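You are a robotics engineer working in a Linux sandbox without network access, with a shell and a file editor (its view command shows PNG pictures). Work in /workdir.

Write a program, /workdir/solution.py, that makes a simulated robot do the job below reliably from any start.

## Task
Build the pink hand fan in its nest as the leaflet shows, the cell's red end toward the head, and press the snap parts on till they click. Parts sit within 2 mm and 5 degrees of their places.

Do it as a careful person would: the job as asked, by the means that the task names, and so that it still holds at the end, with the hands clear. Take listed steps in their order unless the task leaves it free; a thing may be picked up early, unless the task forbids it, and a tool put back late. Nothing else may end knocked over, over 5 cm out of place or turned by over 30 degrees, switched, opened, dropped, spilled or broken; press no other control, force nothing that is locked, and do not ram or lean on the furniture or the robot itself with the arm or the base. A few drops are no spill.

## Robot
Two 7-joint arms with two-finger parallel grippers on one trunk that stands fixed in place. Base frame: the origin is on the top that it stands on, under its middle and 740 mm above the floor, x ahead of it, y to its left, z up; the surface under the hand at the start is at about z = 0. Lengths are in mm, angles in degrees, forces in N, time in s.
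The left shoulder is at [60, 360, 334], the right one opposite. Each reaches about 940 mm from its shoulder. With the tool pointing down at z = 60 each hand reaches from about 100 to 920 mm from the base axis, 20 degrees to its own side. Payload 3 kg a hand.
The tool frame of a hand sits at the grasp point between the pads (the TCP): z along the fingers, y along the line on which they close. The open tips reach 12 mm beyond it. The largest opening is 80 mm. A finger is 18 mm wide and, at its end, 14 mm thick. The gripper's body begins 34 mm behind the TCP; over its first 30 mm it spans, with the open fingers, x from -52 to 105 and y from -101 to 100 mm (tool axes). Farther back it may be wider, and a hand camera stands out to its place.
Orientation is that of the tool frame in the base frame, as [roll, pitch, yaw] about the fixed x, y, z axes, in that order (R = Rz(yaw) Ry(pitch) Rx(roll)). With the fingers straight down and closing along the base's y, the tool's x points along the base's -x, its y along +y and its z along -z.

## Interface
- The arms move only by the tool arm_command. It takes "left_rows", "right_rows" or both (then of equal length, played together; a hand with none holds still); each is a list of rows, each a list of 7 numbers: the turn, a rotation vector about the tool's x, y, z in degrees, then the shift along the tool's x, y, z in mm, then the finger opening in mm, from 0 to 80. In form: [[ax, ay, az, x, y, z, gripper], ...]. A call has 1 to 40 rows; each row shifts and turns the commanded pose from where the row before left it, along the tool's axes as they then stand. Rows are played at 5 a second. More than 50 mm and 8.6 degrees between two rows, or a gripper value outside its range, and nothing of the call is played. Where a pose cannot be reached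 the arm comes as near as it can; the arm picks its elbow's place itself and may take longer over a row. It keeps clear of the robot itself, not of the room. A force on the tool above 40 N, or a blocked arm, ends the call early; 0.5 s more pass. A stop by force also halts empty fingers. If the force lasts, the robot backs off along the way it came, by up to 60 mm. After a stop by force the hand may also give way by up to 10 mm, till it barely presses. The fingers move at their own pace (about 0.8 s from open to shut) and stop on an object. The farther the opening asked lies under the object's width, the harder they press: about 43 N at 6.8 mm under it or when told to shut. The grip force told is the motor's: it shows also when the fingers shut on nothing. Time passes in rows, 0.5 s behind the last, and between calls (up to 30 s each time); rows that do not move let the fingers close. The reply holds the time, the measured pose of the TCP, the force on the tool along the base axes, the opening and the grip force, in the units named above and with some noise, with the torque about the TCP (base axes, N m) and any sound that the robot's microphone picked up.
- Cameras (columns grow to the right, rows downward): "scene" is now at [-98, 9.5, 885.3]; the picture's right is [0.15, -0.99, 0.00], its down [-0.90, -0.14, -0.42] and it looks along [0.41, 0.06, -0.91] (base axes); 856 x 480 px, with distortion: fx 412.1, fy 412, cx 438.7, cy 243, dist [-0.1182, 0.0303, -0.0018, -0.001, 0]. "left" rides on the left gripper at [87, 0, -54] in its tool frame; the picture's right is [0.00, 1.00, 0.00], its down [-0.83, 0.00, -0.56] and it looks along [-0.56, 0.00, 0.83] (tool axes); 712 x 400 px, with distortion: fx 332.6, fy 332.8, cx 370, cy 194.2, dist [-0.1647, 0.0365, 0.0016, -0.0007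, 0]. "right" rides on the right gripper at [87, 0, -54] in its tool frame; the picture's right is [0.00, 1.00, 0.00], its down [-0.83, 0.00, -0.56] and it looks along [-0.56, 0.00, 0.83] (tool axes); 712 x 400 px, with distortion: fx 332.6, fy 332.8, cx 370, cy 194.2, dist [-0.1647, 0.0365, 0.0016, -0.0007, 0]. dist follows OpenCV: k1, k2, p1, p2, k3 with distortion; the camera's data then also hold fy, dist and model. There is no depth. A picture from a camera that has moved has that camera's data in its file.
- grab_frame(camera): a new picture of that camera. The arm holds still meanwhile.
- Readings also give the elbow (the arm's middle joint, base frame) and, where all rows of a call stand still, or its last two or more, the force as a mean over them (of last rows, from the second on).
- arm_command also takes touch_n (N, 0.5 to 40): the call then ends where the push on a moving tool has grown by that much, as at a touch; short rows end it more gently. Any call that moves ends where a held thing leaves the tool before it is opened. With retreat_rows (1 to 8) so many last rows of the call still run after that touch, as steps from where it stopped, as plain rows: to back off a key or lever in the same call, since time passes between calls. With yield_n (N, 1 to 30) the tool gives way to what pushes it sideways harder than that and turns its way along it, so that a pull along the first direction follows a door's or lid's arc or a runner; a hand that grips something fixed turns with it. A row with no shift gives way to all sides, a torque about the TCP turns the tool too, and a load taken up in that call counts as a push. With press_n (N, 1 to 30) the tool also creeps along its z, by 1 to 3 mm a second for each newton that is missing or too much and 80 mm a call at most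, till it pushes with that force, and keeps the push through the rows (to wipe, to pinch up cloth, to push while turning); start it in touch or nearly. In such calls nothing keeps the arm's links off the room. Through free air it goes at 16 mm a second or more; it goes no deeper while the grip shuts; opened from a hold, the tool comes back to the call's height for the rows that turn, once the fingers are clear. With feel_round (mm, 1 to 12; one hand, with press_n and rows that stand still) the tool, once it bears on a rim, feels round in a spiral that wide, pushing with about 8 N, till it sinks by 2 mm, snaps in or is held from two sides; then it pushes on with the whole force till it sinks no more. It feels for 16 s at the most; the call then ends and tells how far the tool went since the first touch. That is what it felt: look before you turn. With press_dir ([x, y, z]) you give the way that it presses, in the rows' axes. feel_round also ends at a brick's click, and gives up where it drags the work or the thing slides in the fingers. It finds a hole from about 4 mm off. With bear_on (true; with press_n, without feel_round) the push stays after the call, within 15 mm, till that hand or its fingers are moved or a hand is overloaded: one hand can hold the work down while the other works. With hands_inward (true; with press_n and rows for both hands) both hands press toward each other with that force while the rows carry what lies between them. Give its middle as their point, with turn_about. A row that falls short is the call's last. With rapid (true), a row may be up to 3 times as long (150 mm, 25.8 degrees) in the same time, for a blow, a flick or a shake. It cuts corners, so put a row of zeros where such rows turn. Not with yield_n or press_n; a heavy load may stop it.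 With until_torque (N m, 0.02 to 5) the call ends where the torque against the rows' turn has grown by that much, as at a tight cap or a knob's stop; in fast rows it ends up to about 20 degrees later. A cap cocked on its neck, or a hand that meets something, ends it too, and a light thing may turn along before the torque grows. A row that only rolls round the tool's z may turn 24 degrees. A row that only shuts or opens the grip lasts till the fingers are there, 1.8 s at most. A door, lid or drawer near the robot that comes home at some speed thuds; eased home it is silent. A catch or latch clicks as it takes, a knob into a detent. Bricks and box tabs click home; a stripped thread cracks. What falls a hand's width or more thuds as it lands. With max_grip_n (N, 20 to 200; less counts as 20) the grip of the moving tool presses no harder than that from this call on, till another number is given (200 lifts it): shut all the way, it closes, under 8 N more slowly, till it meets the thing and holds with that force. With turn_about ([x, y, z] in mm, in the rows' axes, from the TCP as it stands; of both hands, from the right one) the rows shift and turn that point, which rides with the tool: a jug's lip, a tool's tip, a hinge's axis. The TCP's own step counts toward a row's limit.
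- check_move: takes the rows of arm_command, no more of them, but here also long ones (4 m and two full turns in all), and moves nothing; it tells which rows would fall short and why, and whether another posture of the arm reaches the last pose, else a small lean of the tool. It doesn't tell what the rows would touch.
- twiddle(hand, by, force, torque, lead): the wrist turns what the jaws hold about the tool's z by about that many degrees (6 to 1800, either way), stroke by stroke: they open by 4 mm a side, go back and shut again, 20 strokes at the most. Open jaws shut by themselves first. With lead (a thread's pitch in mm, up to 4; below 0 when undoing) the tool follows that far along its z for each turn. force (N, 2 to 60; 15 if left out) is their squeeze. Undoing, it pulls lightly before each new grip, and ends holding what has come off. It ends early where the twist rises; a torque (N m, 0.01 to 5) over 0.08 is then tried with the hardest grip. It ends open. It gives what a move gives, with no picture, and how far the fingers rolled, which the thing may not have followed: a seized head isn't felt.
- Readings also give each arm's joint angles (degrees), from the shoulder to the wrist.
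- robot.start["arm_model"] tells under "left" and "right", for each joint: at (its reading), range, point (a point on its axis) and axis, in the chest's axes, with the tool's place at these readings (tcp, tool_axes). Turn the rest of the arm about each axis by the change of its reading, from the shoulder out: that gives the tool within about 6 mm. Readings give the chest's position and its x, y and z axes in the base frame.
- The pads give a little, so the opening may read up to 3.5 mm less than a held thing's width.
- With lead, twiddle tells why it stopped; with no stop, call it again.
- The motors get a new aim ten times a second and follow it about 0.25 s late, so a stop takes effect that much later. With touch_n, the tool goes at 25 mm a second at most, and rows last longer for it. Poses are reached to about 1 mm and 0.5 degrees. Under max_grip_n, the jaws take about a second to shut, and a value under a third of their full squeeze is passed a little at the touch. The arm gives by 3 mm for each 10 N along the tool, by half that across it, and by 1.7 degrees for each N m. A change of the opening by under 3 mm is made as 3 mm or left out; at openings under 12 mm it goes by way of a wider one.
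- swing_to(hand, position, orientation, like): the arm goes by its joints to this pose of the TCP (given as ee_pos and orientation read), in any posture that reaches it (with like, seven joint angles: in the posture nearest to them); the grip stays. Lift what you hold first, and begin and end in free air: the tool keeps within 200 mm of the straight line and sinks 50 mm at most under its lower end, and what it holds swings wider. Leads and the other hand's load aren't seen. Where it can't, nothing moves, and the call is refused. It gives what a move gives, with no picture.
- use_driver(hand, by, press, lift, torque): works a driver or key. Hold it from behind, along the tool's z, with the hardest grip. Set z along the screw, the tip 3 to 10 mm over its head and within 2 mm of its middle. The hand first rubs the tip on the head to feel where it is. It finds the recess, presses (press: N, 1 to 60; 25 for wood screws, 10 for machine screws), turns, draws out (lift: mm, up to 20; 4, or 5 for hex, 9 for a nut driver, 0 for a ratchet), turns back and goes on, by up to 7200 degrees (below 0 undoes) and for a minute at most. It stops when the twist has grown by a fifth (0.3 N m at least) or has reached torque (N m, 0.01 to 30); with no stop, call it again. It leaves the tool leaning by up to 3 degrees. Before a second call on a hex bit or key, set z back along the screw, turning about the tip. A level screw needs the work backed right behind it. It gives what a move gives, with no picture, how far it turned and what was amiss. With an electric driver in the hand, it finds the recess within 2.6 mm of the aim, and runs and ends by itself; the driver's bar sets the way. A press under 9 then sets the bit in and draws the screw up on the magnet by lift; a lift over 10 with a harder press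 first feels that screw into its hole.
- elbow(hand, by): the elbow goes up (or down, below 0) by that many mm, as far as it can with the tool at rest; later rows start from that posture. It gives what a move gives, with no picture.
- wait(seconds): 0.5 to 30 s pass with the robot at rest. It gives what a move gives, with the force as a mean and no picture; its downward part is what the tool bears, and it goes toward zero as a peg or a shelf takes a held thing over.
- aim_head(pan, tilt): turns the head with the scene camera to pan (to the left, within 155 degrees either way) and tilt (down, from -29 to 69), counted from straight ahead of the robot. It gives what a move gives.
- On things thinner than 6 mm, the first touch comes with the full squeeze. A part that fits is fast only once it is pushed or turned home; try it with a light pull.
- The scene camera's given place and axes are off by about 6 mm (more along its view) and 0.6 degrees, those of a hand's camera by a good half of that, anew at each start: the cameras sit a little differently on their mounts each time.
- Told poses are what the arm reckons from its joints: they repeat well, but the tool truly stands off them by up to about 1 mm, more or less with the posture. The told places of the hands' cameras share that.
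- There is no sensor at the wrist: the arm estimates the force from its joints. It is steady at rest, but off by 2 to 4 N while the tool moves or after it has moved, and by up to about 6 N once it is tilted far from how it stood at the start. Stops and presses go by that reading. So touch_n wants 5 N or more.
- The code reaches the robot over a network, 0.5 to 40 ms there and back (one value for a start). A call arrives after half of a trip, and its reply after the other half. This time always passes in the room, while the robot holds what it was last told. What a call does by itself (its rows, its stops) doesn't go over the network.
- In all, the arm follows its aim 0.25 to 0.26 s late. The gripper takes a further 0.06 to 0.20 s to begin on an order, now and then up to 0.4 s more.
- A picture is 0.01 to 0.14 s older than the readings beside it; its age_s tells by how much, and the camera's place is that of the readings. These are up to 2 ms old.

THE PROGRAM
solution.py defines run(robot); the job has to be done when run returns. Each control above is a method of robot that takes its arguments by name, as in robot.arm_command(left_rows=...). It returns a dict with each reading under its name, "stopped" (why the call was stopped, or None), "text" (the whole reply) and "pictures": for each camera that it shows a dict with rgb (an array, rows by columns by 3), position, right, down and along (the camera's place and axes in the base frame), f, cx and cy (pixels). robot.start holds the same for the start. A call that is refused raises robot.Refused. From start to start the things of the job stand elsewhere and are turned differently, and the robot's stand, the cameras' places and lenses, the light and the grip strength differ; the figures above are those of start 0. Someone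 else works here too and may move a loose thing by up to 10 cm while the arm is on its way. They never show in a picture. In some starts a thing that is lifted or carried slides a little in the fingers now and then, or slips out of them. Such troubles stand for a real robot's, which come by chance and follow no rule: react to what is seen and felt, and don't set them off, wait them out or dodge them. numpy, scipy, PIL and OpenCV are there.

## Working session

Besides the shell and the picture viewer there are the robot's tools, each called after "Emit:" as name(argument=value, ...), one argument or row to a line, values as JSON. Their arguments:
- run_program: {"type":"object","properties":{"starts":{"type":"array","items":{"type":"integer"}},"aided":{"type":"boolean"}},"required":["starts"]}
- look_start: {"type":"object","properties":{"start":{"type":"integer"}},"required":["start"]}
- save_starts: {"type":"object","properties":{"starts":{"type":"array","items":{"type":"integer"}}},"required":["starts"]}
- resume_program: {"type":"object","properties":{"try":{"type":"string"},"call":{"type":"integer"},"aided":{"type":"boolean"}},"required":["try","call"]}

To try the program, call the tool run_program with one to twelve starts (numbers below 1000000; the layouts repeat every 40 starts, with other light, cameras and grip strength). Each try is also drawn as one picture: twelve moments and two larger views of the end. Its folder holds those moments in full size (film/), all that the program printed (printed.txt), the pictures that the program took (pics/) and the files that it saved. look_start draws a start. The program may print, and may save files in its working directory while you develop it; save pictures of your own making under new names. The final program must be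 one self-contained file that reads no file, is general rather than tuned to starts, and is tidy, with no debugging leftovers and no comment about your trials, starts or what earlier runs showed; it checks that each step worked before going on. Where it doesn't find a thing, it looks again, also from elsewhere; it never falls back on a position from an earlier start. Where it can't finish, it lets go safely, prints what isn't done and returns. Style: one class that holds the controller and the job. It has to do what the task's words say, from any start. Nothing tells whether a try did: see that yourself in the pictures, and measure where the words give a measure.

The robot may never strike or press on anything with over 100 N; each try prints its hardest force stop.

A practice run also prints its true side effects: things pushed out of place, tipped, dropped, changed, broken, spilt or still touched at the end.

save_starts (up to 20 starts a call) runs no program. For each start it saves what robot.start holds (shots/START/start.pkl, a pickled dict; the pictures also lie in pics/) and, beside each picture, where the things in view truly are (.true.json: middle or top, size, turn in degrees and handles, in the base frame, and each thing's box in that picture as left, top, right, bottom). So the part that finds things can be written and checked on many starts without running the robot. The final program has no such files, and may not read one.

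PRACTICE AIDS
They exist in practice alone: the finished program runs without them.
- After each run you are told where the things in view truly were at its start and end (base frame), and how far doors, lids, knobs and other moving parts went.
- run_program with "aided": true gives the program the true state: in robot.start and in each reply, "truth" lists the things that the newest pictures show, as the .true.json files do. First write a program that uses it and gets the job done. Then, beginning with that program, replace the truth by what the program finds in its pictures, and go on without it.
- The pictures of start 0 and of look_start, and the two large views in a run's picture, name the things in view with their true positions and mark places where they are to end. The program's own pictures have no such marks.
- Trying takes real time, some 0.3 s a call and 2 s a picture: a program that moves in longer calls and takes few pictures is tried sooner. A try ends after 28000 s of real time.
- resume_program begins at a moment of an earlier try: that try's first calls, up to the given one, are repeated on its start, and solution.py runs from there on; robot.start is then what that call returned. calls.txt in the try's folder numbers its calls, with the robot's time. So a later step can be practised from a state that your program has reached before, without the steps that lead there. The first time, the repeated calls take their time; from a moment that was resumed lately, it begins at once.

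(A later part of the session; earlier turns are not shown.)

View /tmp/a.png

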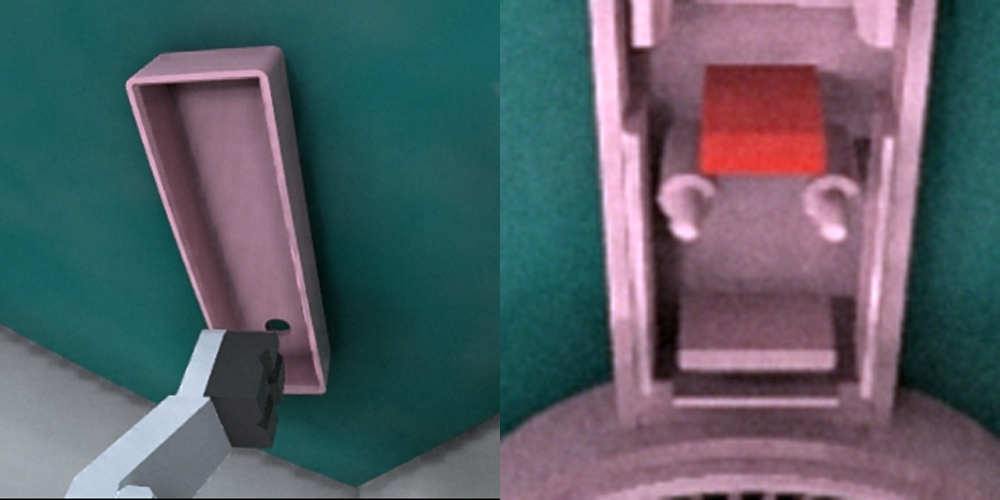

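```bash
cd /workdir; cat dev/x_probe.py; echo ------; cat dev/order.py; echo ------; cat dev/probe_state.py | cut -c1-300; ls runs | tail -5
```

```text
def wedged(s): t=s.truth['switch board']; return t['foot_top_z'][0]<24 or t['tilt']>0
def grab(s,load,width=16,close=0):
    side=s.side; s.set_fingers(side,width); s.lower(side,pose_of(placed(s.hole,(0,0,TIP)),s.over),1)
    s.glide(side,shift(z=-load/3.3 if load else 0.7)@s.tool(side),1.5); s.set_fingers(side,close)
def rows(s,steps,**o):
    """steps: (dx,dy,dz,rx,ry,rz,n) in the hole's frame"""
    R=s.over.T@s.hole[:3,:3]; log=[]
    for *d,n in steps:
        r=np.r_[R@d[3:],R@d[:3]]/n
        s.call('arm_command',**{s.side+'_rows':[[*r.tolist(),s.opening[s.side]]]*n},**o)
        log.append((s.force(s.side).round().astype(int).tolist(),placed(inv(s.hole)@s.tool(s.side),(0,0,TIP)).round(1).tolist()))
    print('   w',s.state[s.side+'_grip_width'],log)
def about(s,x,y=0): return dict(turn_about=(s.over.T@s.hole[:3,:3]@(x,y,0)+(0,0,TIP)).tolist())
REM={
 'shove-':lambda s:(grab(s,4),rows(s,[(-3,0,0,0,0,0,3),(-2,0,0,0,0,0,2),(-2,0,0,0,0,0,2),(5,0,0,0,0,0,3)])),
 'shove+':lambda s:(grab(s,4),rows(s,[(2,0,0,0,0,0,3),(2,0,0,0,0,0,2),(2,0,0,0,0,0,2),(-5,0,0,0,0,0,3)])),
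 'lift':lambda s:(grab(s,0),rows(s,[(0,0,3,0,0,0,3),(0,0,2,0,0,0,2),(0,0,-5,0,0,0,3)])),
 'twist':lambda s:(grab(s,4),rows(s,[(0,0,0,0,0,15,4),(0,0,0,0,0,-30,8),(0,0,0,0,0,15,4)])),
 'lever20':lambda s:(grab(s,12),rows(s,[(0,0,0,0,10,0,5),(0,0,0,0,10,0,5),(0,0,0,0,-20,0,8)],**about(s,9))),
 'lever-20':lambda s:(grab(s,12),rows(s,[(0,0,0,0,-10,0,5),(0,0,0,0,-10,0,5),(0,0,0,0,20,0,8)],**about(s,-9))),
 'side':lambda s:(grab(s,4),rows(s,[(0,3,0,0,0,0,3),(0,-6,0,0,0,0,5),(0,3,0,0,0,0,3)])),
 'roll':lambda s:(grab(s,8),rows(s,[(0,0,0,7,0,0,4),(0,0,0,-7,0,0,4)],**about(s,0,-16)),rows(s,[(0,0,0,-7,0,0,4),(0,0,0,7,0,0,4)],**about(s,0,16))),
}
def run(robot):
    s=begin(robot); s.over=s.tool(s.side)[:3,:3]; s.hole,off=s.gauge_stem(s.side,s.over)
    for name in ORDER:
        if not wedged(s): break
        print('>>',name); REM[name](s); s.hole,off=s.gauge_stem(s.side,s.over); t=s.truth['handle shell']; print('   cover',t['centre'],t['tilt'])
------
def high(s):
    side=s.side; s.set_fingers(side,16); s.lower(side,pose_of(placed(s.hole,(0,0,TIP)),s.over),1)
    s.glide(side,shift(z=1.5)@s.tool(side),1.5); s.set_fingers(side,0)
REM.update({
 'hard-':lambda s:(high(s),rows(s,[(-5,0,0,0,0,0,3),(-3,0,0,0,0,0,2),(-2,0,0,0,0,0,2),(-2,0,0,0,0,0,2),(0,0,0,0,0,0,10),(11,0,0,0,0,0,4)])),
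 'hard+':lambda s:(high(s),rows(s,[(5,0,0,0,0,0,3),(3,0,0,0,0,0,2),(2,0,0,0,0,0,2),(2,0,0,0,0,0,2),(0,0,0,0,0,0,10),(-11,0,0,0,0,0,4)])),
 'press-':lambda s:(high(s),rows(s,[(0,0,-6,0,0,0,4),(-4,0,0,0,0,0,2),(-3,0,0,0,0,0,2),(0,0,0,0,0,0,5),(0,0,6,0,0,0,4),(6,0,0,0,0,0,4)])),
 'lever&-':lambda s:(grab(s,12),rows(s,[(0,0,0,0,6,0,3),(-6,0,0,0,6,0,4),(-2,0,0,0,0,0,4),(7,0,0,0,-12,0,6)],**about(s,9))),
 'lever&+':lambda s:(grab(s,12),rows(s,[(0,0,0,0,6,0,3),(6,0,0,0,6,0,4),(2,0,0,0,0,0,4),(-7,0,0,0,-12,0,6)],**about(s,9))),
})
ORDER='hard- hard+ press- lever&- lever&+'.split()
------

def begin(robot):
    start=dict(robot.start); pics={}
    for c in ('left','right','scene'):
        r=robot.grab_frame(camera=c); pics.update(r['pictures']); start.update(r)
    r=robot.wait(seconds=0.5); start.update(r); start['pictures']=pics
    class R:
        def __getattr__(s,k): return start if k=='start' else getattr(robot,k)
    s=Dev(R()); s.side='right'
    s.mount[s.side]=np.array([[-0.006914, -0.829906, -0.557861, 86.202179], [0.999976, -0.00546, -0.004272, -2.603742], [0.000499, -0.557877, 0.829924, -55.229995], [0.0, 0.0, 0.0, 1.0]])
    s.nest=s.nest_for[s.side]=np.array([[0.999999, 0.001288, 5.5e-05, 413.189271], [-0.001288, 0.999999, 5.4e-05, 29.905885], [-5.5e-05, -5.4e-05, 1.0, -5.9e-05], [0.0, 0.0, 0.0, 1.0]])
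    s.fan=np.array([[0.999999, -0.00125, -2e-06, -0.224571], [0.00125, 0.999999, 0.0, -0.19985], [2e-06, -0.0, 1.0, 9.999833], [0.0, 0.0, 0.0, 1.0]]); s.built=['back shell', 'motor', 'clamp ring', 'rotor', 'front guard', 'badge', 'cell', 'switch board', 'handle shell']
    s.opening={c:float(min(80,round(s.state[c+'_grip_width']))) for c in SIDES}
    return s
074_start331
074_start332
074_start333
075_start323
076_start323
```

```bash
cd /workdir; cat dev/src/80_job* | sed -n 1,420p
```

```text
class FanBuilder(FanBuilder):  #JOIN
    # ------------------------------------------------------------ taking and setting down

    def seat_plan(self, side, name, in_hand):
        """The easiest way for an arm to hold a part over its seat: cost, posture and the part's yaw there."""
        bodies, in_tool, options = self.obstacles(name), np.r_[HAND_BALLS, finger_balls(PARTS[name].main.width)], []
        for yaw in PARTS[name].turns:
            goal = self.nest @ self.fan @ PARTS[name].seat @ shift(yaw=yaw) @ inv(in_hand)
            posture, cost = self.posture_for(side, [shift(z=HOVER) @ goal, goal], bodies, in_tool)
            options.append((cost + 0.3 * abs(wrapped(yaw_of(goal @ DOWN) - yaw_of(self.nest))), posture, yaw))
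        return min(options, key=lambda option: option[0])

    def plain_grips(self, name):
        """Grips square to a part, from which it can go straight to its seat."""
        main = PARTS[name].main
        for yaw in main.yaws:
            tool = self.places[name] @ main_grip(name, yaw)
            if clearance(placed(tool, HAND_BALLS[:, :3]), HAND_BALLS[:, 3], COLUMNS).min() > 2:
                yield grip_at(tool, main.width, 0, plain=True)

    def leaning_grips(self, name):
        """Grips for a part in a tight spot. A steep one, or one with little between the pads, only draws it out."""
        pose, part, asides = self.places[name], PARTS[name], np.arange(0, 9.1, 0.5)
        heading = bearing(outward(pose[:3, 3])) if part.round else yaw_of(pose)
        for way, pitch, roll in product(part.spare, (0, 12, -12, 22, -22, 28, -28, 33, -33, 42, 48), (0, 10, -10)):
            sines = np.abs(np.sin(np.radians([pitch, roll])))
            tips, top = placed(pose, [(way.x, 0, way.tips), (way.x, 0, way.top)])
            tips[2] += sines @ (8, way.width / 2 + 20)
            for yaw, skew in product(way.yaws, (0, 10, -10) if abs(pitch) > 25 else (0,)):
                tool = shift(*tips, heading + yaw + skew) @ DOWN @ turn(1, pitch) @ turn(0, roll) @ shift(z=-TIP)
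                back = -np.sign(pitch) * unit(tool[:3, 0] * (1, 1, 0))
                centres = placed(tool, HAND_BALLS[:, :3]) + asides[:, None, None] * back
                allowed = asides[clearance(centres, HAND_BALLS[:, 3], COLUMNS).min(1) > 0.8]
                if not len(allowed):
                    continue
                tool = shift(*allowed[0] * back) @ tool
                depth = TIP - placed(inv(tool), top)[2] - sines[1] * way.width / 2
                odd = (3 * tilt_of(inv(pose) @ tool @ DOWN) + 2 * abs(roll) + 3 * abs(skew) + abs(way.x - part.main.x)
                       + 10 * allowed[0] + 30 * max(0, 4.5 - depth) + 80 * (way.width != part.main.width))
                draws = pitch and pose[2, 3] < 2 and (depth < 2.5 or allowed[0] > 5 or pitch > 40)
                if depth > (0.5 if draws else 2.5):
                    yield grip_at(tool, way.width, odd, drawn=shift(*20 * back + (0, 0, 0.5)) @ tool if draws else None)

    def sweeps(self, name):
        """Ways for one finger of the wide-open hand to sweep a small round part away from an arm's base."""
        pose, way, away = self.places[name], PARTS[name].spare[0], outward(self.places[name][:3, 3])
        if not PARTS[name].round or way.tips > 2 or pose[2, 3] > 2 or norm(away) > 140:
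            return
        for yaw, pitch, hand, height in product(range(0, 360, 5), (-33, -28, 42, 48), (1, -1), (4, 5, 6)):
            sweep = hand * (36.5 - way.width / 2)
            along = np.sign(pitch) * 9 - (height - 0.7) / np.sin(np.radians(pitch))
            tool = shift(*pose[:2, 3], height, bearing(away) + yaw) @ DOWN @ turn(1, pitch) @ shift(along, sweep, -TIP)
            gain = hand * tool[:3, 1] @ unit(away)
            if gain > 0.3 and clearance(placed(tool, HAND_BALLS[:, :3]), HAND_BALLS[:, 3], COLUMNS).min() > 0.8:
                yield grip_at(tool, way.width, 160 + 20 * height - 100 * gain, sweep=sweep, openings=[79])

    def righting_grips(self, name):
        """Grips for a toppled part. The hand leans one way to take it and the other way to set it down.

        Where there is no room for that, it moves the part as it lies.
        """
        pose, body, tilt = self.places[name], MODELS[name][0].corners, tilt_of(self.places[name])
        along = pose[:3, 0] * max(0, np.ptp(body[:, 0]) / 2 - 20)
        floor = pose[2, 3] - grounded(pose, MODELS[name])[2, 3]
        headings = yaw_of(pose) + np.array(PARTS[name].main.yaws) if tilt > 170 else [bearing(pose[:3, 2])]
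        pitches = (-48, -42, -33, -22, -12, 0, 12, 22, 33, 42, 48, 57)
        least = 88 if along.any() or (tilt > 170 and np.ptp(body[:, 0]) > 30) else min(80, tilt - 35)
        for heading, flip, first, last in product(headings, (0, 180), pitches, pitches):
            frame, turned = shift(yaw=heading), last - first if flip else first - last
            if turned and not least < turned < 91:
                continue
            middle = placed(pose, body.mean(0)) + along * np.sign(along @ (frame[:3, 0] + (0, 0, 1)))
            tips = floor + max(1.3, 0.5 + 8 * np.sin(np.radians(abs(first))))
            depth = min(5, (middle[2] - tips) / np.cos(np.radians(first)))
            tool = shift(*middle, heading + flip) @ DOWN @ turn(1, first) @ shift(z=depth - TIP)
            rest = grounded(DOWN @ turn(1, last) @ inv(tool) @ pose, MODELS[name])
            hand = np.r_[HAND_BALLS + (0, 0, 0, 3), finger_balls(0)]
            fall = max(0, (hand[:, 3] - placed(rest @ inv(pose) @ tool, hand[:, :3])[:, 2]).max())
            if depth > -0.5 and fall < 5:
                rest = shift(*-placed(rest, body.mean(0))[:2], fall) @ rest
                odd = 2 * (90 - turned) + 10 * fall - 10 * depth + (250 + abs(first)) * (not turned) + 50
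                yield grip_at(tool, np.ptp(placed(inv(frame) @ pose, body)[:, 1]), odd, rest=rest)

    def clear_grips(self, name, grips):
        """Those of some grips that keep clear of other things, each with the fingers' opening, easiest first."""
        point, clear = self.places[name][None, :3, 3], []
        others = [body for body in self.obstacles(name) if clearance(point, 300.0, [body])[0] < 0]
        itself = posed(self.places[name], MODELS[name])
        for grip, opening in ((grip, opening) for grip in grips for opening in grip.openings):
            hand = np.concatenate([HAND_BALLS, *map(finger_balls, {opening, min(opening, grip.width + 15)})])
            poses = [grip.tool, grip.tool @ shift(z=-20)] + [grip.drawn] * (grip.drawn is not None)
            path = np.array([placed(pose, hand[:, :3]) for pose in poses])
            gap = np.minimum(self.gaps(path, hand[:, 3], others), path[..., 2] - hand[:, 3] + 10 * (hand[:, 2] > -20))
            gap = (gap - 2 * (hand[:, 2] < -20)).min()
            if gap > 1 and clearance(path[0, :len(HAND_BALLS)], HAND_BALLS[:, 3], itself).min() > 0:
                hover = grip.tool @ shift(z=-HOVER)
                blind = self.is_hidden(placed(grip.tool, (0, -grip.sweep, 0)), placed(hover, EYE))
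                cost = grip.odd + 10 * max(0, 8 - gap) + 2 * (grip.openings[0] - opening) + 100 * blind
                clear.append(SimpleNamespace(**vars(grip), opening=opening, hover=hover, hand=hand, blind=blind,
                                             cost=cost))
        return sorted(clear, key=lambda grip: grip.cost)

    def is_barred(self, side, tool):
        """Whether a grip like this one has failed before."""
        return any(side == other and norm(tool - bad) < 6 and tilt_of(inv(bad) @ tool) < 4
                   and abs(yaw_of(inv(bad) @ tool)) < 10 for other, bad in self.barred)

    def choose_grip(self, name, for_seat, leaning=True):
        """The best clear and reachable way to take a part, or None."""
        pose, part, onward, options = self.places[name], PARTS[name], {}, []
        upright = tilt_of(pose) < 3 and pose[2, 3] < 2
        kinds = [self.plain_grips(name), chain(self.leaning_grips(name), self.sweeps(name)) if leaning else ()]
        for grips in [self.righting_grips(name)] if is_toppled(pose) else kinds:
            for grip in self.clear_grips(name, grips):
                least = min(onward.values(), default=0) if grip.plain else 400
                if options and grip.cost + least * for_seat > min(option.cost for option in options):
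                    break
                for side in (side for side in self.nest_for if not self.is_barred(side, grip.tool)):
                    posture, effort = self.posture_for(side, [grip.hover, grip.tool], self.obstacles(), grip.hand)
                    if posture is None:
                        continue
                    option = SimpleNamespace(**vars(grip), side=side, posture=posture)
                    option.part = shift(*grip.sweep * grip.tool[:3, 1]) @ pose
                    if part.round and name not in TURNS and not is_toppled(pose):
                        option.part = option.part @ shift(yaw=yaw_of(inv(pose) @ grip.tool @ DOWN))
                    direct = for_seat and upright and grip.plain and not grip.blind
                    way = side, direct, part.round or (inv(grip.tool) @ pose)[0, 0] > 0
                    if way not in onward:
                        in_hand = inv(grip.tool) @ option.part
                        onward[way] = min(400, self.seat_plan(side, name, in_hand)[0]) if direct else 400
                    stretch = max(0, norm((grip.tool[:3, 3] - SHOULDER[side])[:2]) - 620)
                    option.direct = onward[way] < 400
                    option.cost += effort + 0.5 * stretch + onward[way] * for_seat
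                    options.append(option)
            if options and min(option.cost for option in options) < 250 + 400 * for_seat:
                break
        return min(options, key=lambda option: option.cost, default=None)

    def hover_over(self, name, for_seat):
        """Finds a part, measures it from close by and returns the grip over which a hand then stands, or None."""
        view, sure, blocked = None, False, 0
        for _ in range(24):
            if name not in self.places and not self.search(name):
                return None
            grip = self.choose_grip(name, for_seat)
            there = grip is not None and view is not None and self.stands_over(grip)
            if grip is None or (not sure and (there or grip.blind)):
                blocked += grip is None
                if blocked > 3:
                    return None
                unseen = self.unseen_round(self.places[name][:3, 3], 190)
                if grip is None and blocked > 1 and len(unseen):
                    self.scan(unseen[norm(unseen - np.median(unseen, 0), axis=1).argmin()])
                view = self.look_down_on(self.places[name][:3, 3], (200, 280))
            else:
                self.set_fingers(grip.side, grip.opening)
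                if there and self.can_glide(grip.side, grip.tool):
                    grip.view = view
                    return grip
                if there or not (self.take_turn(grip.side) and self.travel(grip.side, grip.posture)):
                    self.barred.append((grip.side, grip.tool))
                    continue
                if grip.blind:
                    continue
                view = self.snap(grip.side)
            sure = view is not None and self.examine(view, name)
        return None

    def stands_over(self, grip):
        way = inv(self.tool(grip.side)) @ grip.hover
        return (norm(way[:3, 3]) < 15 and norm(turn_vector(way)) < 20
                and np.abs(self.joints(grip.side) - grip.posture).max() < 30)

    def note_loose(self):
        """Enters the part that leaves the hand as lying below it."""
        name, pose = self.held.name, self.tool(self.held.side) @ self.held.pose
        self.places[name] = grounded(pose, MODELS[name]) if is_toppled(pose) else shift(*pose[:2, 3], 0, yaw_of(pose))
        self.held = None

    def note_slip(self):
        print(f"The fingers have lost the {self.held.name}.")
        self.slipped.add(self.held.name)
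        self.note_loose()

    def holds(self):
        """Whether a part is in a hand. If the fingers have left its width, it hangs lower, by a thinner place."""
        if self.held:
            width = self.state[self.held.side + "_grip_width"]
            if width < 0.8:
                self.note_slip()
            elif self.held.firm and abs(width - self.held.grip.width + 1) > 4:
                self.held.firm, self.held.pose = False, shift(z=8) @ self.held.pose
        return self.held is not None

    def reach(self, grip):
        """Feels its way down to a grip and tells whether the hand got there."""
        if all(self.glide(grip.side, grip.tool @ shift(z=-rise), 5, touch_n=8) for rise in (32, 6)):
            self.glide(grip.side, grip.tool, 2, touch_n=8)
        return norm(self.tool(grip.side)[:3, 3] - grip.tool[:3, 3]) < 3

    def pinch(self, name, grip):
        """Shuts the fingers on a part and tells whether it is between them."""
        self.set_fingers(grip.side, 0)
        in_hand = inv(self.tool(grip.side)) @ grip.part
        in_hand[1, 3] -= placed(in_hand, placed(inv(grip.part) @ grip.tool, (0, 0, TIP)))[1]
        self.held = SimpleNamespace(side=grip.side, name=name, pose=in_hand, grip=grip, firm=True)
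        if self.holds() and not self.held.firm:
            self.note_slip()
        return self.holds()

    def take(self, name, grip):
        """Grips and lifts a part, or only shifts it where the grip is meant for that. Tells whether it is held."""
        side = grip.side
        if not (self.reach(grip) and (grip.sweep or self.pinch(name, grip))):
            self.set_fingers(side, grip.opening)
            self.barred.append((side, grip.tool))
        elif grip.sweep:
            openings = np.arange(grip.width + 4, grip.opening, 4.0)[::-1]
            self.call("arm_command", **{side + "_rows": [[0] * 6 + [opening] for opening in openings.tolist()]})
            self.set_fingers(side, grip.width + 15)
            self.places[name] = grip.part
        elif grip.drawn is not None:
            self.glide(side, grip.drawn, 3, touch_n=8)
            self.note_loose()
            self.set_fingers(side, grip.opening)
        else:
            del self.places[name]
            if grip.direct:
                self.measure_grip(grip, self.snap(side))
        for goal in (self.tool(side) @ shift(z=-30), grip.hover):
            self.glide(side, goal, 10)
        return self.holds()

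    def measure_grip(self, grip, view):
        """Measures how a part sits in the fingers, from the views of it before and after they shut."""
        held, tool = self.held, self.tool(grip.side)
        before, after, stood = inv(grip.view.pose) @ tool, inv(view.pose) @ tool, inv(tool) @ grip.part

        def poses_for(numbers):
            x, y, z, yaw, y_before, yaw_before = numbers
            return [before @ shift(x, y_before, z, yaw_before) @ stood, after @ shift(x, y, z, yaw) @ held.pose]

        turning = 0.6 if held.name in TURNS else 0.01
        numbers, share, _ = fit_edges([grip.view, view], MODELS[held.name], poses_for,
                                      [1.5, 0.3, 0.08, turning, 0.5, turning], (8, 5, 3, 2.5))
        if share > 0.55:
            held.pose = shift(*numbers[:4]) @ held.pose
        held.view, held.gripped = view, held.pose

    def follow_slide(self, view):
        """Finds how the held part has slid between the pads since it was gripped; False if that can't be told."""
        held, camera = self.held, inv(self.mount[self.held.side])
        model, best, scores = posed(camera @ held.gripped, MODELS[held.name]), np.zeros(3), []
        for reach, step in ((0, 1), ((9, 12, 0), 0.6), ((1.5, 1.5, 6), 0.75), ((0.5, 0.5, 1), 0.25)):
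            tries = best + list(product(*(np.arange(-far, far + 0.01, step) for far in np.broadcast_to(reach, 3))))
            slides = [shift(x, 0, z + TIP - 4) @ turn(1, pitch) @ shift(z=4 - TIP) for x, z, pitch in tries]
            merit = follow(held.view, view, model, camera @ slides @ inv(camera)) - np.abs(tries) @ (0.04, 0.004, 0.01)
            best, slide = tries[merit.argmax()], slides[merit.argmax()]
            scores.append(merit.max())
        slid = scores[-1] > scores[0] + 0.07
        held.pose = slide @ held.gripped if slid else held.gripped
        return scores[-1] > 0.3 and not (slid and (abs(best[0]) > 4 or abs(best[2]) > 3))

    def lower(self, side, goal, overshoot, shy=np.eye(4)):
        """Lowers the hand toward a pose and a little beyond until it touches; returns how far above the pose it is."""
        self.glide(side, shy @ shift(z=35) @ goal)
        for pose, step in ((shy @ shift(z=21), 4), (shift(z=17), 2), (shift(z=11), 3), (shift(z=-overshoot), 1.5)):
            if not self.glide(side, pose @ goal, step, touch_n=7):
                break
        return self.tool(side)[2, 3] - goal[2, 3]

    def let_go(self, side, slack=9):
        """Opens the fingers a little and draws the hand up."""
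        self.set_fingers(side, self.state[side + "_grip_width"] + slack)
        self.held = None
        self.glide(side, shift(z=HOVER) @ self.tool(side), 12)

    def is_handy(self, name, places):
        """Whether, with the loose things at these places, a part is easy to fit, or to turn over if it lies toppled."""
        now = self.built, self.places
        self.built, self.places = list(PARTS)[:list(PARTS).index(name)], places
        grip = self.choose_grip(name, True, leaning=False)
        self.built, self.places = now
        return grip is not None and grip.cost < (450 if grip.direct else 650 * is_toppled(places[name]))

    def free_spots(self):
        """Postures and tool poses that stand the held part on the mat, first those from which it is handy."""
        side, name, main = self.held.side, self.held.name, PARTS[self.held.name].main
        bodies, in_tool = self.obstacles() + COLUMNS, self.tool_balls(side)
        spots = placed(self.nest, [(x, y, 0) for x in range(-300, 100, 25) for y in range(-500, 401, 25)])
        elsewhere = norm((spots - self.tool(side)[:3, 3])[:, :2], axis=1) > 75
        spots = spots[elsewhere & (self.gaps(spots + (0, 0, 5), 35.0, bodies) > 0)]
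        awkward = {arm: 2 * np.maximum(np.abs(norm((spots - SHOULDER[arm])[:, :2], axis=1) - 480) - 140, 0)
                   for arm in SIDES}
        onward = [awkward[arm] + min(400, self.seat_plan(arm, name, inv(main_grip(name, yaw)))[0])
                  for arm in self.nest_for for yaw in main.yaws[:2]]
        cramped = np.maximum(240 - cdist(spots[:, :2], [(0, 0), *(SHOULDER[arm][:2] for arm in SIDES)]).min(1), 0)
        cost = 0.2 * norm(spots - self.tool(side)[:3, 3], axis=1) + np.min(onward, 0) + awkward[side] / 2 + 2 * cramped
        hand = np.r_[HAND_BALLS + (0, 0, 0, 8), finger_balls(main.width + 16) + (0, 0, 0, 14)]
        ground = balls(range(-180, 71, 10), range(-60, 61, 10), (3,), 10)
        rest = self.held.grip.rest
        stand, lying = rest @ inv(self.held.pose), rest if is_toppled(rest) else np.eye(4)
        hands = [main_grip(name, 0), stand]
        around = np.concatenate([ground[clearance(ground[:, :3], 7.0, MODELS[name]) < 0],
                                 *(np.c_[placed(tool, hand[:, :3]), hand[:, 3]] for tool in hands)])
        order, unhandy = np.argsort(cost), []
        for first in range(0, len(order), 8):
            options = []
            for i, yaw in product(order[first:first + 8], yaw_of(self.nest) + np.arange(0, 360, 45)):
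                pose = shift(*spots[i], yaw) @ shift(-main.x)
                if self.gaps(placed(pose, around[:, :3]), around[:, 3], bodies).min() > 0:
                    goal = pose @ stand
                    posture, effort = self.posture_for(side, [shift(z=HOVER) @ goal, goal], bodies, in_tool)
                    options += [(cost[i] + effort, pose @ lying, posture, goal)] * (posture is not None)
            for _, pose, posture, goal in sorted(options, key=lambda option: option[0])[:5]:
                if len(unhandy) < 40 and self.is_handy(name, {**self.places, name: pose}):
                    yield posture, goal
                else:
                    unhandy.append((posture, goal))
        yield from unhandy

    def put_aside(self):
        """Stands the held part on a free spot of the mat and tells whether that worked.

        Where the hand gets to none, the part goes back to where it lay, to be taken in another way.
        """
        side, name, grip = self.held.side, self.held.name, self.held.grip
        for posture, goal in chain(islice(self.free_spots(), 12), [(grip.posture, grip.tool)]):
            arrived = self.travel(side, posture)
            if not self.holds():
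                return False
            if arrived and self.can_glide(side, goal):
                self.lower(side, goal, 8)
                kept, back = self.holds(), goal is grip.tool
                if kept:
                    self.note_loose()
                self.let_go(side, 9 if back else 14)
                self.barred += [(side, goal)] * back
                return kept and not back
        raise RuntimeError(f"there is no room to set the {name} down")

    # ------------------------------------------------------------ fitting the parts

    def fit_fan(self, view):
        """The pose in a hand's view of the back shell, which has some play in the nest, or of its place there."""
        fan = [body for name in self.built for body in posed(PARTS[name].seat, MODELS[name])]
        covers, nest = [solid(body.corners) for body in fan], self.nest_for[view.camera]
        fit = fit_pose([view], NEST + posed(self.fan, covers), nest, [1.2, 1.2, 0.6, 0.02, 0.02, 0.2], (8, 5, 3, 2.5))
        nest = fit.pose if fit.share > 0.6 and fit.count > 40 else nest
        if fan:
            shell = len(MODELS["back shell"])
            blocks = posed(shift(z=-PLATE), [solid(body.corners) for body in NEST])
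            fit = fit_pose([view], blocks + fan[:shell] + covers[shell:], nest @ shift(z=PLATE),
                           [0.5, 0.8, 0.02, 0.01, 0.01, 0.4], (4, 2.5, 2.5))
            self.fan = inv(nest) @ fit.pose if fit.share > 0.6 else shift(z=PLATE)
        return nest @ self.fan

    def press(self, side, limit, lowest, rest):
        """Pushes down, harder by steps, until it clicks, the push reaches a limit or the tool sinks to a height."""
        for _ in range(16):
            if self.clicked or self.force(side)[2] - rest > limit or self.tool(side)[2, 3] < lowest:
                break
            self.call("arm_command", **{side + "_rows": [[0, 0, 0, 0, 0, 1.2, self.opening[side]]]})
        slack = max(0.0, self.force(side)[2] - rest) / 3.2
        self.call("arm_command", **{side + "_rows": [[0, 0, 0, 0, 0, -slack, self.opening[side]]]})

    def seat(self, yaw, feel):
        """Measures the held part and its seat from above and lowers the one into the other.

        Returns the tool's pose for the seated part, or None with the hand raised again.
        """
        side, name, part = self.held.side, self.held.name, PARTS[self.held.name]
        above, view = self.tool(side), self.snap(side)
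        if not (self.holds() and self.held.firm and self.follow_slide(view)):
            return None
        view.covers = view.covers + posed(inv(self.mount[side]) @ self.held.pose, MODELS[name])
        fan = self.fit_fan(view)
        goal = fan @ part.seat @ shift(yaw=yaw) @ inv(self.held.pose)
        if not self.can_glide(side, goal):
            return None
        height = self.lower(side, goal, 0 if part.gentle else 3, shift(*-part.shy * fan[:3, 0]))
        if feel and part.snaps + 2 < height < part.snaps + 10 and self.holds():
            self.call("arm_command", **{side + "_rows": [[0] * 7] * 3}, press_n=8, feel_round=3)
            height = self.tool(side)[2, 3] - goal[2, 3]
        if height < part.snaps + 2 and self.holds() and self.held.firm:
            return goal
        self.glide(side, shift(z=20) @ self.tool(side), 5)
        self.glide(side, above, 10)
        return None

    def insert(self):
        """Brings the held part to its seat, presses it home and lets go of it. Tells whether that worked."""
        side, name, part = self.held.side, self.held.name, PARTS[self.held.name]
        _, posture, yaw = self.seat_plan(side, name, self.held.pose)
        if posture is None or not self.travel(side, posture):
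            return False
        self.clicked, rest, goal = False, self.force(side)[2], None
        for feel in (False, False, True):
            if goal is None and self.holds() and self.held.firm:
                goal = self.seat(yaw, feel)
        if goal is None:
            return False
        seated = goal @ self.held.pose
        if not part.gentle:
            limit, lowest = (28, -1.5) if part.snaps else (15, 0.3)
            self.press(side, limit, goal[2, 3] + lowest, rest)
        self.let_go(side)
        if part.snaps and not self.clicked:
            top = pose_of(placed(seated, (0, 0, part.thumb[0] + TIP)), goal[:3, :3])
            self.set_fingers(side, part.thumb[1])
            self.lower(side, top, 1)
            self.press(side, 33, top[2, 3] - 3, rest)
            proud = self.tool(side)[2, 3] - top[2, 3]
            self.glide(side, shift(z=HOVER) @ goal, 12)
            if not self.clicked and abs(proud) > 1:
                self.places[name] = shift(z=max(proud, 0)) @ seated
                return False
        self.built.append(name)
        return True
```

```bash
cd /workdir; cat dev/src/80_job* | sed -n 420,640p; grep -n "handle shell\|switch board" dev/src/40_parts* | cut -c1-220
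```

```text
    def gauge_stem(self, side, over):
        """The pose of the handle shell's hole, and how far off its middle the switch's stem stands, seen from above."""
        hole = self.nest_for[side] @ self.fan @ HOLE
        self.set_fingers(side, 30)
        self.glide(side, pose_of(placed(hole, (0, 0, TIP + HOVER + 5)), over), 12)
        view, shell = self.snap(side), posed(inv(HOLE) @ PARTS["handle shell"].seat, MODELS["handle shell"])
        hole = fit_pose([view], shell, hole, [1, 1, 0.5, 0.05, 0.05, 0.5], (6, 4, 2.5, 2.5)).pose
        stem = fit_pose([view], STEM, hole, [2, 2, 0.02, 0.01, 0.01, 0.01], (8, 6, 4, 2.5, 2.5)).pose
        return hole, norm((inv(hole) @ stem)[:2, 3])

    def free_board(self, side):
        """Levers the switch board up by its stem, if the handle shell's click has made it sink on its pegs.

        The fingers bear on the shell, pinch the stem and rock over their own edge.
        """
        over = self.tool(side)[:3, :3]
        hole, off = self.gauge_stem(side, over)
        for angle in (9, 12, -9):
            if off < 0.9:
                return
            self.set_fingers(side, 16)
            self.lower(side, pose_of(placed(hole, (0, 0, TIP)), over), 1)
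            self.glide(side, shift(z=-2.4) @ self.tool(side), 1.5)
            self.set_fingers(side, 0)
            ahead, across = hole[:3, :2].T @ over
            rows = [[*(way * angle / 6 * across).tolist(), 0, 0, 0, 0] for way in [1] * 6 + [0] * 3 + [-1] * 6]
            edge = 9 * np.sign(angle) * ahead + (0, 0, TIP)
            self.call("arm_command", **{side + "_rows": rows}, turn_about=edge.tolist())
            hole, off = self.gauge_stem(side, over)
        if off > 2:
            print("The switch board sits askew on its pegs.")

    def move_aside(self, name, only_if_askew=False):
        """Moves a part to a free spot of the mat and tells whether it now lies there."""
        for _ in range(5):
            grip = self.hover_over(name, False)
            if grip is None:
                return False
            if only_if_askew and tilt_of(grip.part) < 3 and grip.part[2, 3] < 2:
                return True
            if self.take(name, grip) and self.put_aside():
                return True
        return False

    def clear_the_way(self):
        """Moves the parts aside that lie on the nest, on or against other things, or too near the fan to come."""
        for name, part in PARTS.items():
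            if name not in self.places:
                continue
            corners = np.concatenate([body.corners for body in posed(self.places[name], MODELS[name])]) * (1, 1, 0)
            gap = clearance(corners, 0.0, posed(self.nest @ shift(z=-5), NEST[:1])).min()
            if gap < 39 and name != "back shell" and not self.is_handy(name, {name: self.places[name]}):
                self.move_aside(name)
            elif part.rides or gap < -4:
                self.move_aside(name, only_if_askew=True)

    def culprits(self, name):
        """The loose parts that may be in the way of one that can't be reached, or lie on one that can't be found."""
        others = [other for other in PARTS if other in self.places and other != name]
        if name not in self.places:
            return [other for other in others if PARTS[other].rides]
        apart = {other: norm((self.places[other] - self.places[name])[:2, 3]) for other in others}
        return sorted((other for other in others if apart[other] < 150), key=apart.get)

    def install(self, name):
        """Takes a part and fits it, over again where something goes amiss. Returns the side of the hand that did."""
        tried = set()
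        for _ in range(10):
            grip = self.hover_over(name, True)
            if grip is None:
                other = next((other for other in self.culprits(name) if other not in tried), name)
                if other != name:
                    self.move_aside(other)
                elif name in self.places and name not in tried:
                    self.doubt(name, self.places.pop(name))
                else:
                    amiss = "can't be reached" if name in self.places else "was not found"
                    raise RuntimeError(f"the {name} {amiss}")
                tried.add(other)
            elif self.take(name, grip) and grip.direct and self.insert():
                return grip.side
            if self.holds():
                self.put_aside()
        raise RuntimeError(f"the {name} would not go into its place")

    def build(self):
        """Does the whole job. Where it can't, it says what is left and sets down what it holds."""
        try:
            self.get_bearings()
            for side in SIDES:
                self.rise(side)
            for side in SIDES:
                self.calibrate(side)
            self.survey()
            self.clear_the_way()
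            for name in PARTS:
                side = self.install(name)
                if name == "handle shell":
                    self.free_board(side)
            print("The fan is built.")
        except Exception as trouble:
            print(f"Stopped: {trouble}. Not fitted: {', '.join(name for name in PARTS if name not in self.built)}.")
        self.stand_clear()

    def stand_clear(self):
        """Lets go of a held part, on a free spot or else on whatever lies below the hand, and parks the arms."""
        with suppress(Exception):
            if self.holds():
                self.put_aside()
        if self.holds():
            side = self.held.side
            self.glide(side, shift(z=-self.tool(side)[2, 3]) @ self.tool(side), 4, touch_n=7)
            self.let_go(side)
        for side in SIDES:
            with suppress(RuntimeError):
                self.park(side)


def run(robot):
    FanBuilder(robot).build()
34:    "switch board": [prism(oblong(-20, 12, -12, 12), 0, 1.6, "green", "top bottom"),
38:    "handle shell": [prism(oblong(-59.3, 59.3, -17.1, 17.1), 0, 17.4, "pink"), dot(circle(4.5, 40.5), 17.4)],
74:    "switch board": topples(MODELS["switch board"] + [dot(circle(2, -15, y)[::2], -0.02) for y in (7.5, -7.5)],
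76:    "handle shell": topples(MODELS["handle shell"], (1, 90), (1, -90), (1, 180),
101:    "switch board": [patch("green", oblong(-20, 12, -12, 12), 0, 1.6),
103:    "handle shell": [patch("pink", oblong(-59.5, 59.5, -17, 17), 0, 17)],
108:         "switch board": (360, 20), "handle shell": (180, 10)}
155:    gentle: whether it is let go without a push, which could wedge the switch board on its pegs.
177:    "switch board": part((-68, 14), 0.3, hold(12, 3, 9.3), hold(12, 2.5, 9.3, yaws=range(0, 360, 90)),
179:    "handle shell": part((-108.5, 10.2), 0.55, hold(34, 4, 17.4),
189:# What shows of the switch's stem above the handle shell, in the frame of the shell's hole.
```

```bash
cd /workdir; sed -n 405,432p runs/074_start323/calls.txt | cut -c1-260; grep -n "GAUGE\|switch board\|handle shell" runs/074_start323/log.txt | cut -c1-260 | tail -30
```

```text
405 502.5 s check_move
406 503.2 s arm_command
407 504.6 s arm_command
408 505.7 s arm_command
409 506.8 s arm_command
410 508.9 s arm_command
411 510.4 s arm_command
412 511.9 s arm_command
413 513.2 s arm_command
414 513.9 s arm_command
415 515.3 s arm_command
416 516.4 s arm_command
417 517.3 s arm_command
418 519.9 s arm_command
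419 520.6 s arm_command
420 521.3 s arm_command
421 522.0 s arm_command
422 522.8 s arm_command
423 523.5 s arm_command
424 524.2 s arm_command
425 525.0 s arm_command
426 526.3 s arm_command
427 527.4 s arm_command
428 528.7 s arm_command
429 529.8 s wait
430 529.8 s grab_frame
431 530.7 s arm_command
432 531.7 s arm_command
15:--- move aside switch board {'only_if_askew': True}
16: grip switch board ('left', 36, 'aside', 27, 113, 0, '', '', '', [73, 39, -1, 103, 1, 38, -175]) 0.1
17: fit switch board [ 259.34 -260.14   -0.  ] -62 tilt 0 0.96 73
18: grip switch board ('left', 19, 'aside', 27, 118, 0, '', '', '', [71, 39, 1, 103, -1, 38, -169]) 0.1
163:===== switch board 338 449.9
164: grip switch board ('left', 53, 'direct', 27, -62, 0, '', '', '', [72, 39, 1, 103, -1, 38, 11]) 0.2
165: fit switch board [ 259.5  -260.75    0.  ] -62 tilt 0 0.99 82
166: grip switch board ('left', 43, 'direct', 27, -62, 0, '', '', '', [71, 39, 1, 103, -1, 38, 11]) 0.2
173:===== handle shell 361 477.5
174: grip handle shell ('right', 183, 'direct', 49, 70, 0, '', '', '', [68, 70, -2, 46, 2, 64, -3]) 0.2
175: fit handle shell [361.33 374.61   0.01] 71 tilt 0 0.89 80
176: grip handle shell ('right', 137, 'direct', 49, 71, 0, '', '', '', [67, 69, 2, 47, -2, 64, -3]) 0.2
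185:GAUGE 1.9 [-0.3  0.5  0.2] (array([ 2., -1.]), -2.0, 1, [23.0, 44.0], [353.0, 30.0, 20.0], 0, 'WEDGED')
187:GAUGE 2.0 [ 0.9 -2.1 -0.8] (array([ 2., -1.]), -1.0, 2, [23.0, 44.0], [353.0, 31.0, 20.0], 0, 'WEDGED')
189:GAUGE 1.9 [1.9 0.  0.1] (array([ 1., -1.]), -1.0, 2, [23.0, 44.0], [354.0, 31.0, 20.0], 0, 'WEDGED')
191:GAUGE 1.7 [-0.4 -1.3  0. ] (array([ 2., -1.]), -1.0, 2, [23.0, 44.0], [353.0, 31.0, 20.0], 0, 'WEDGED')
```

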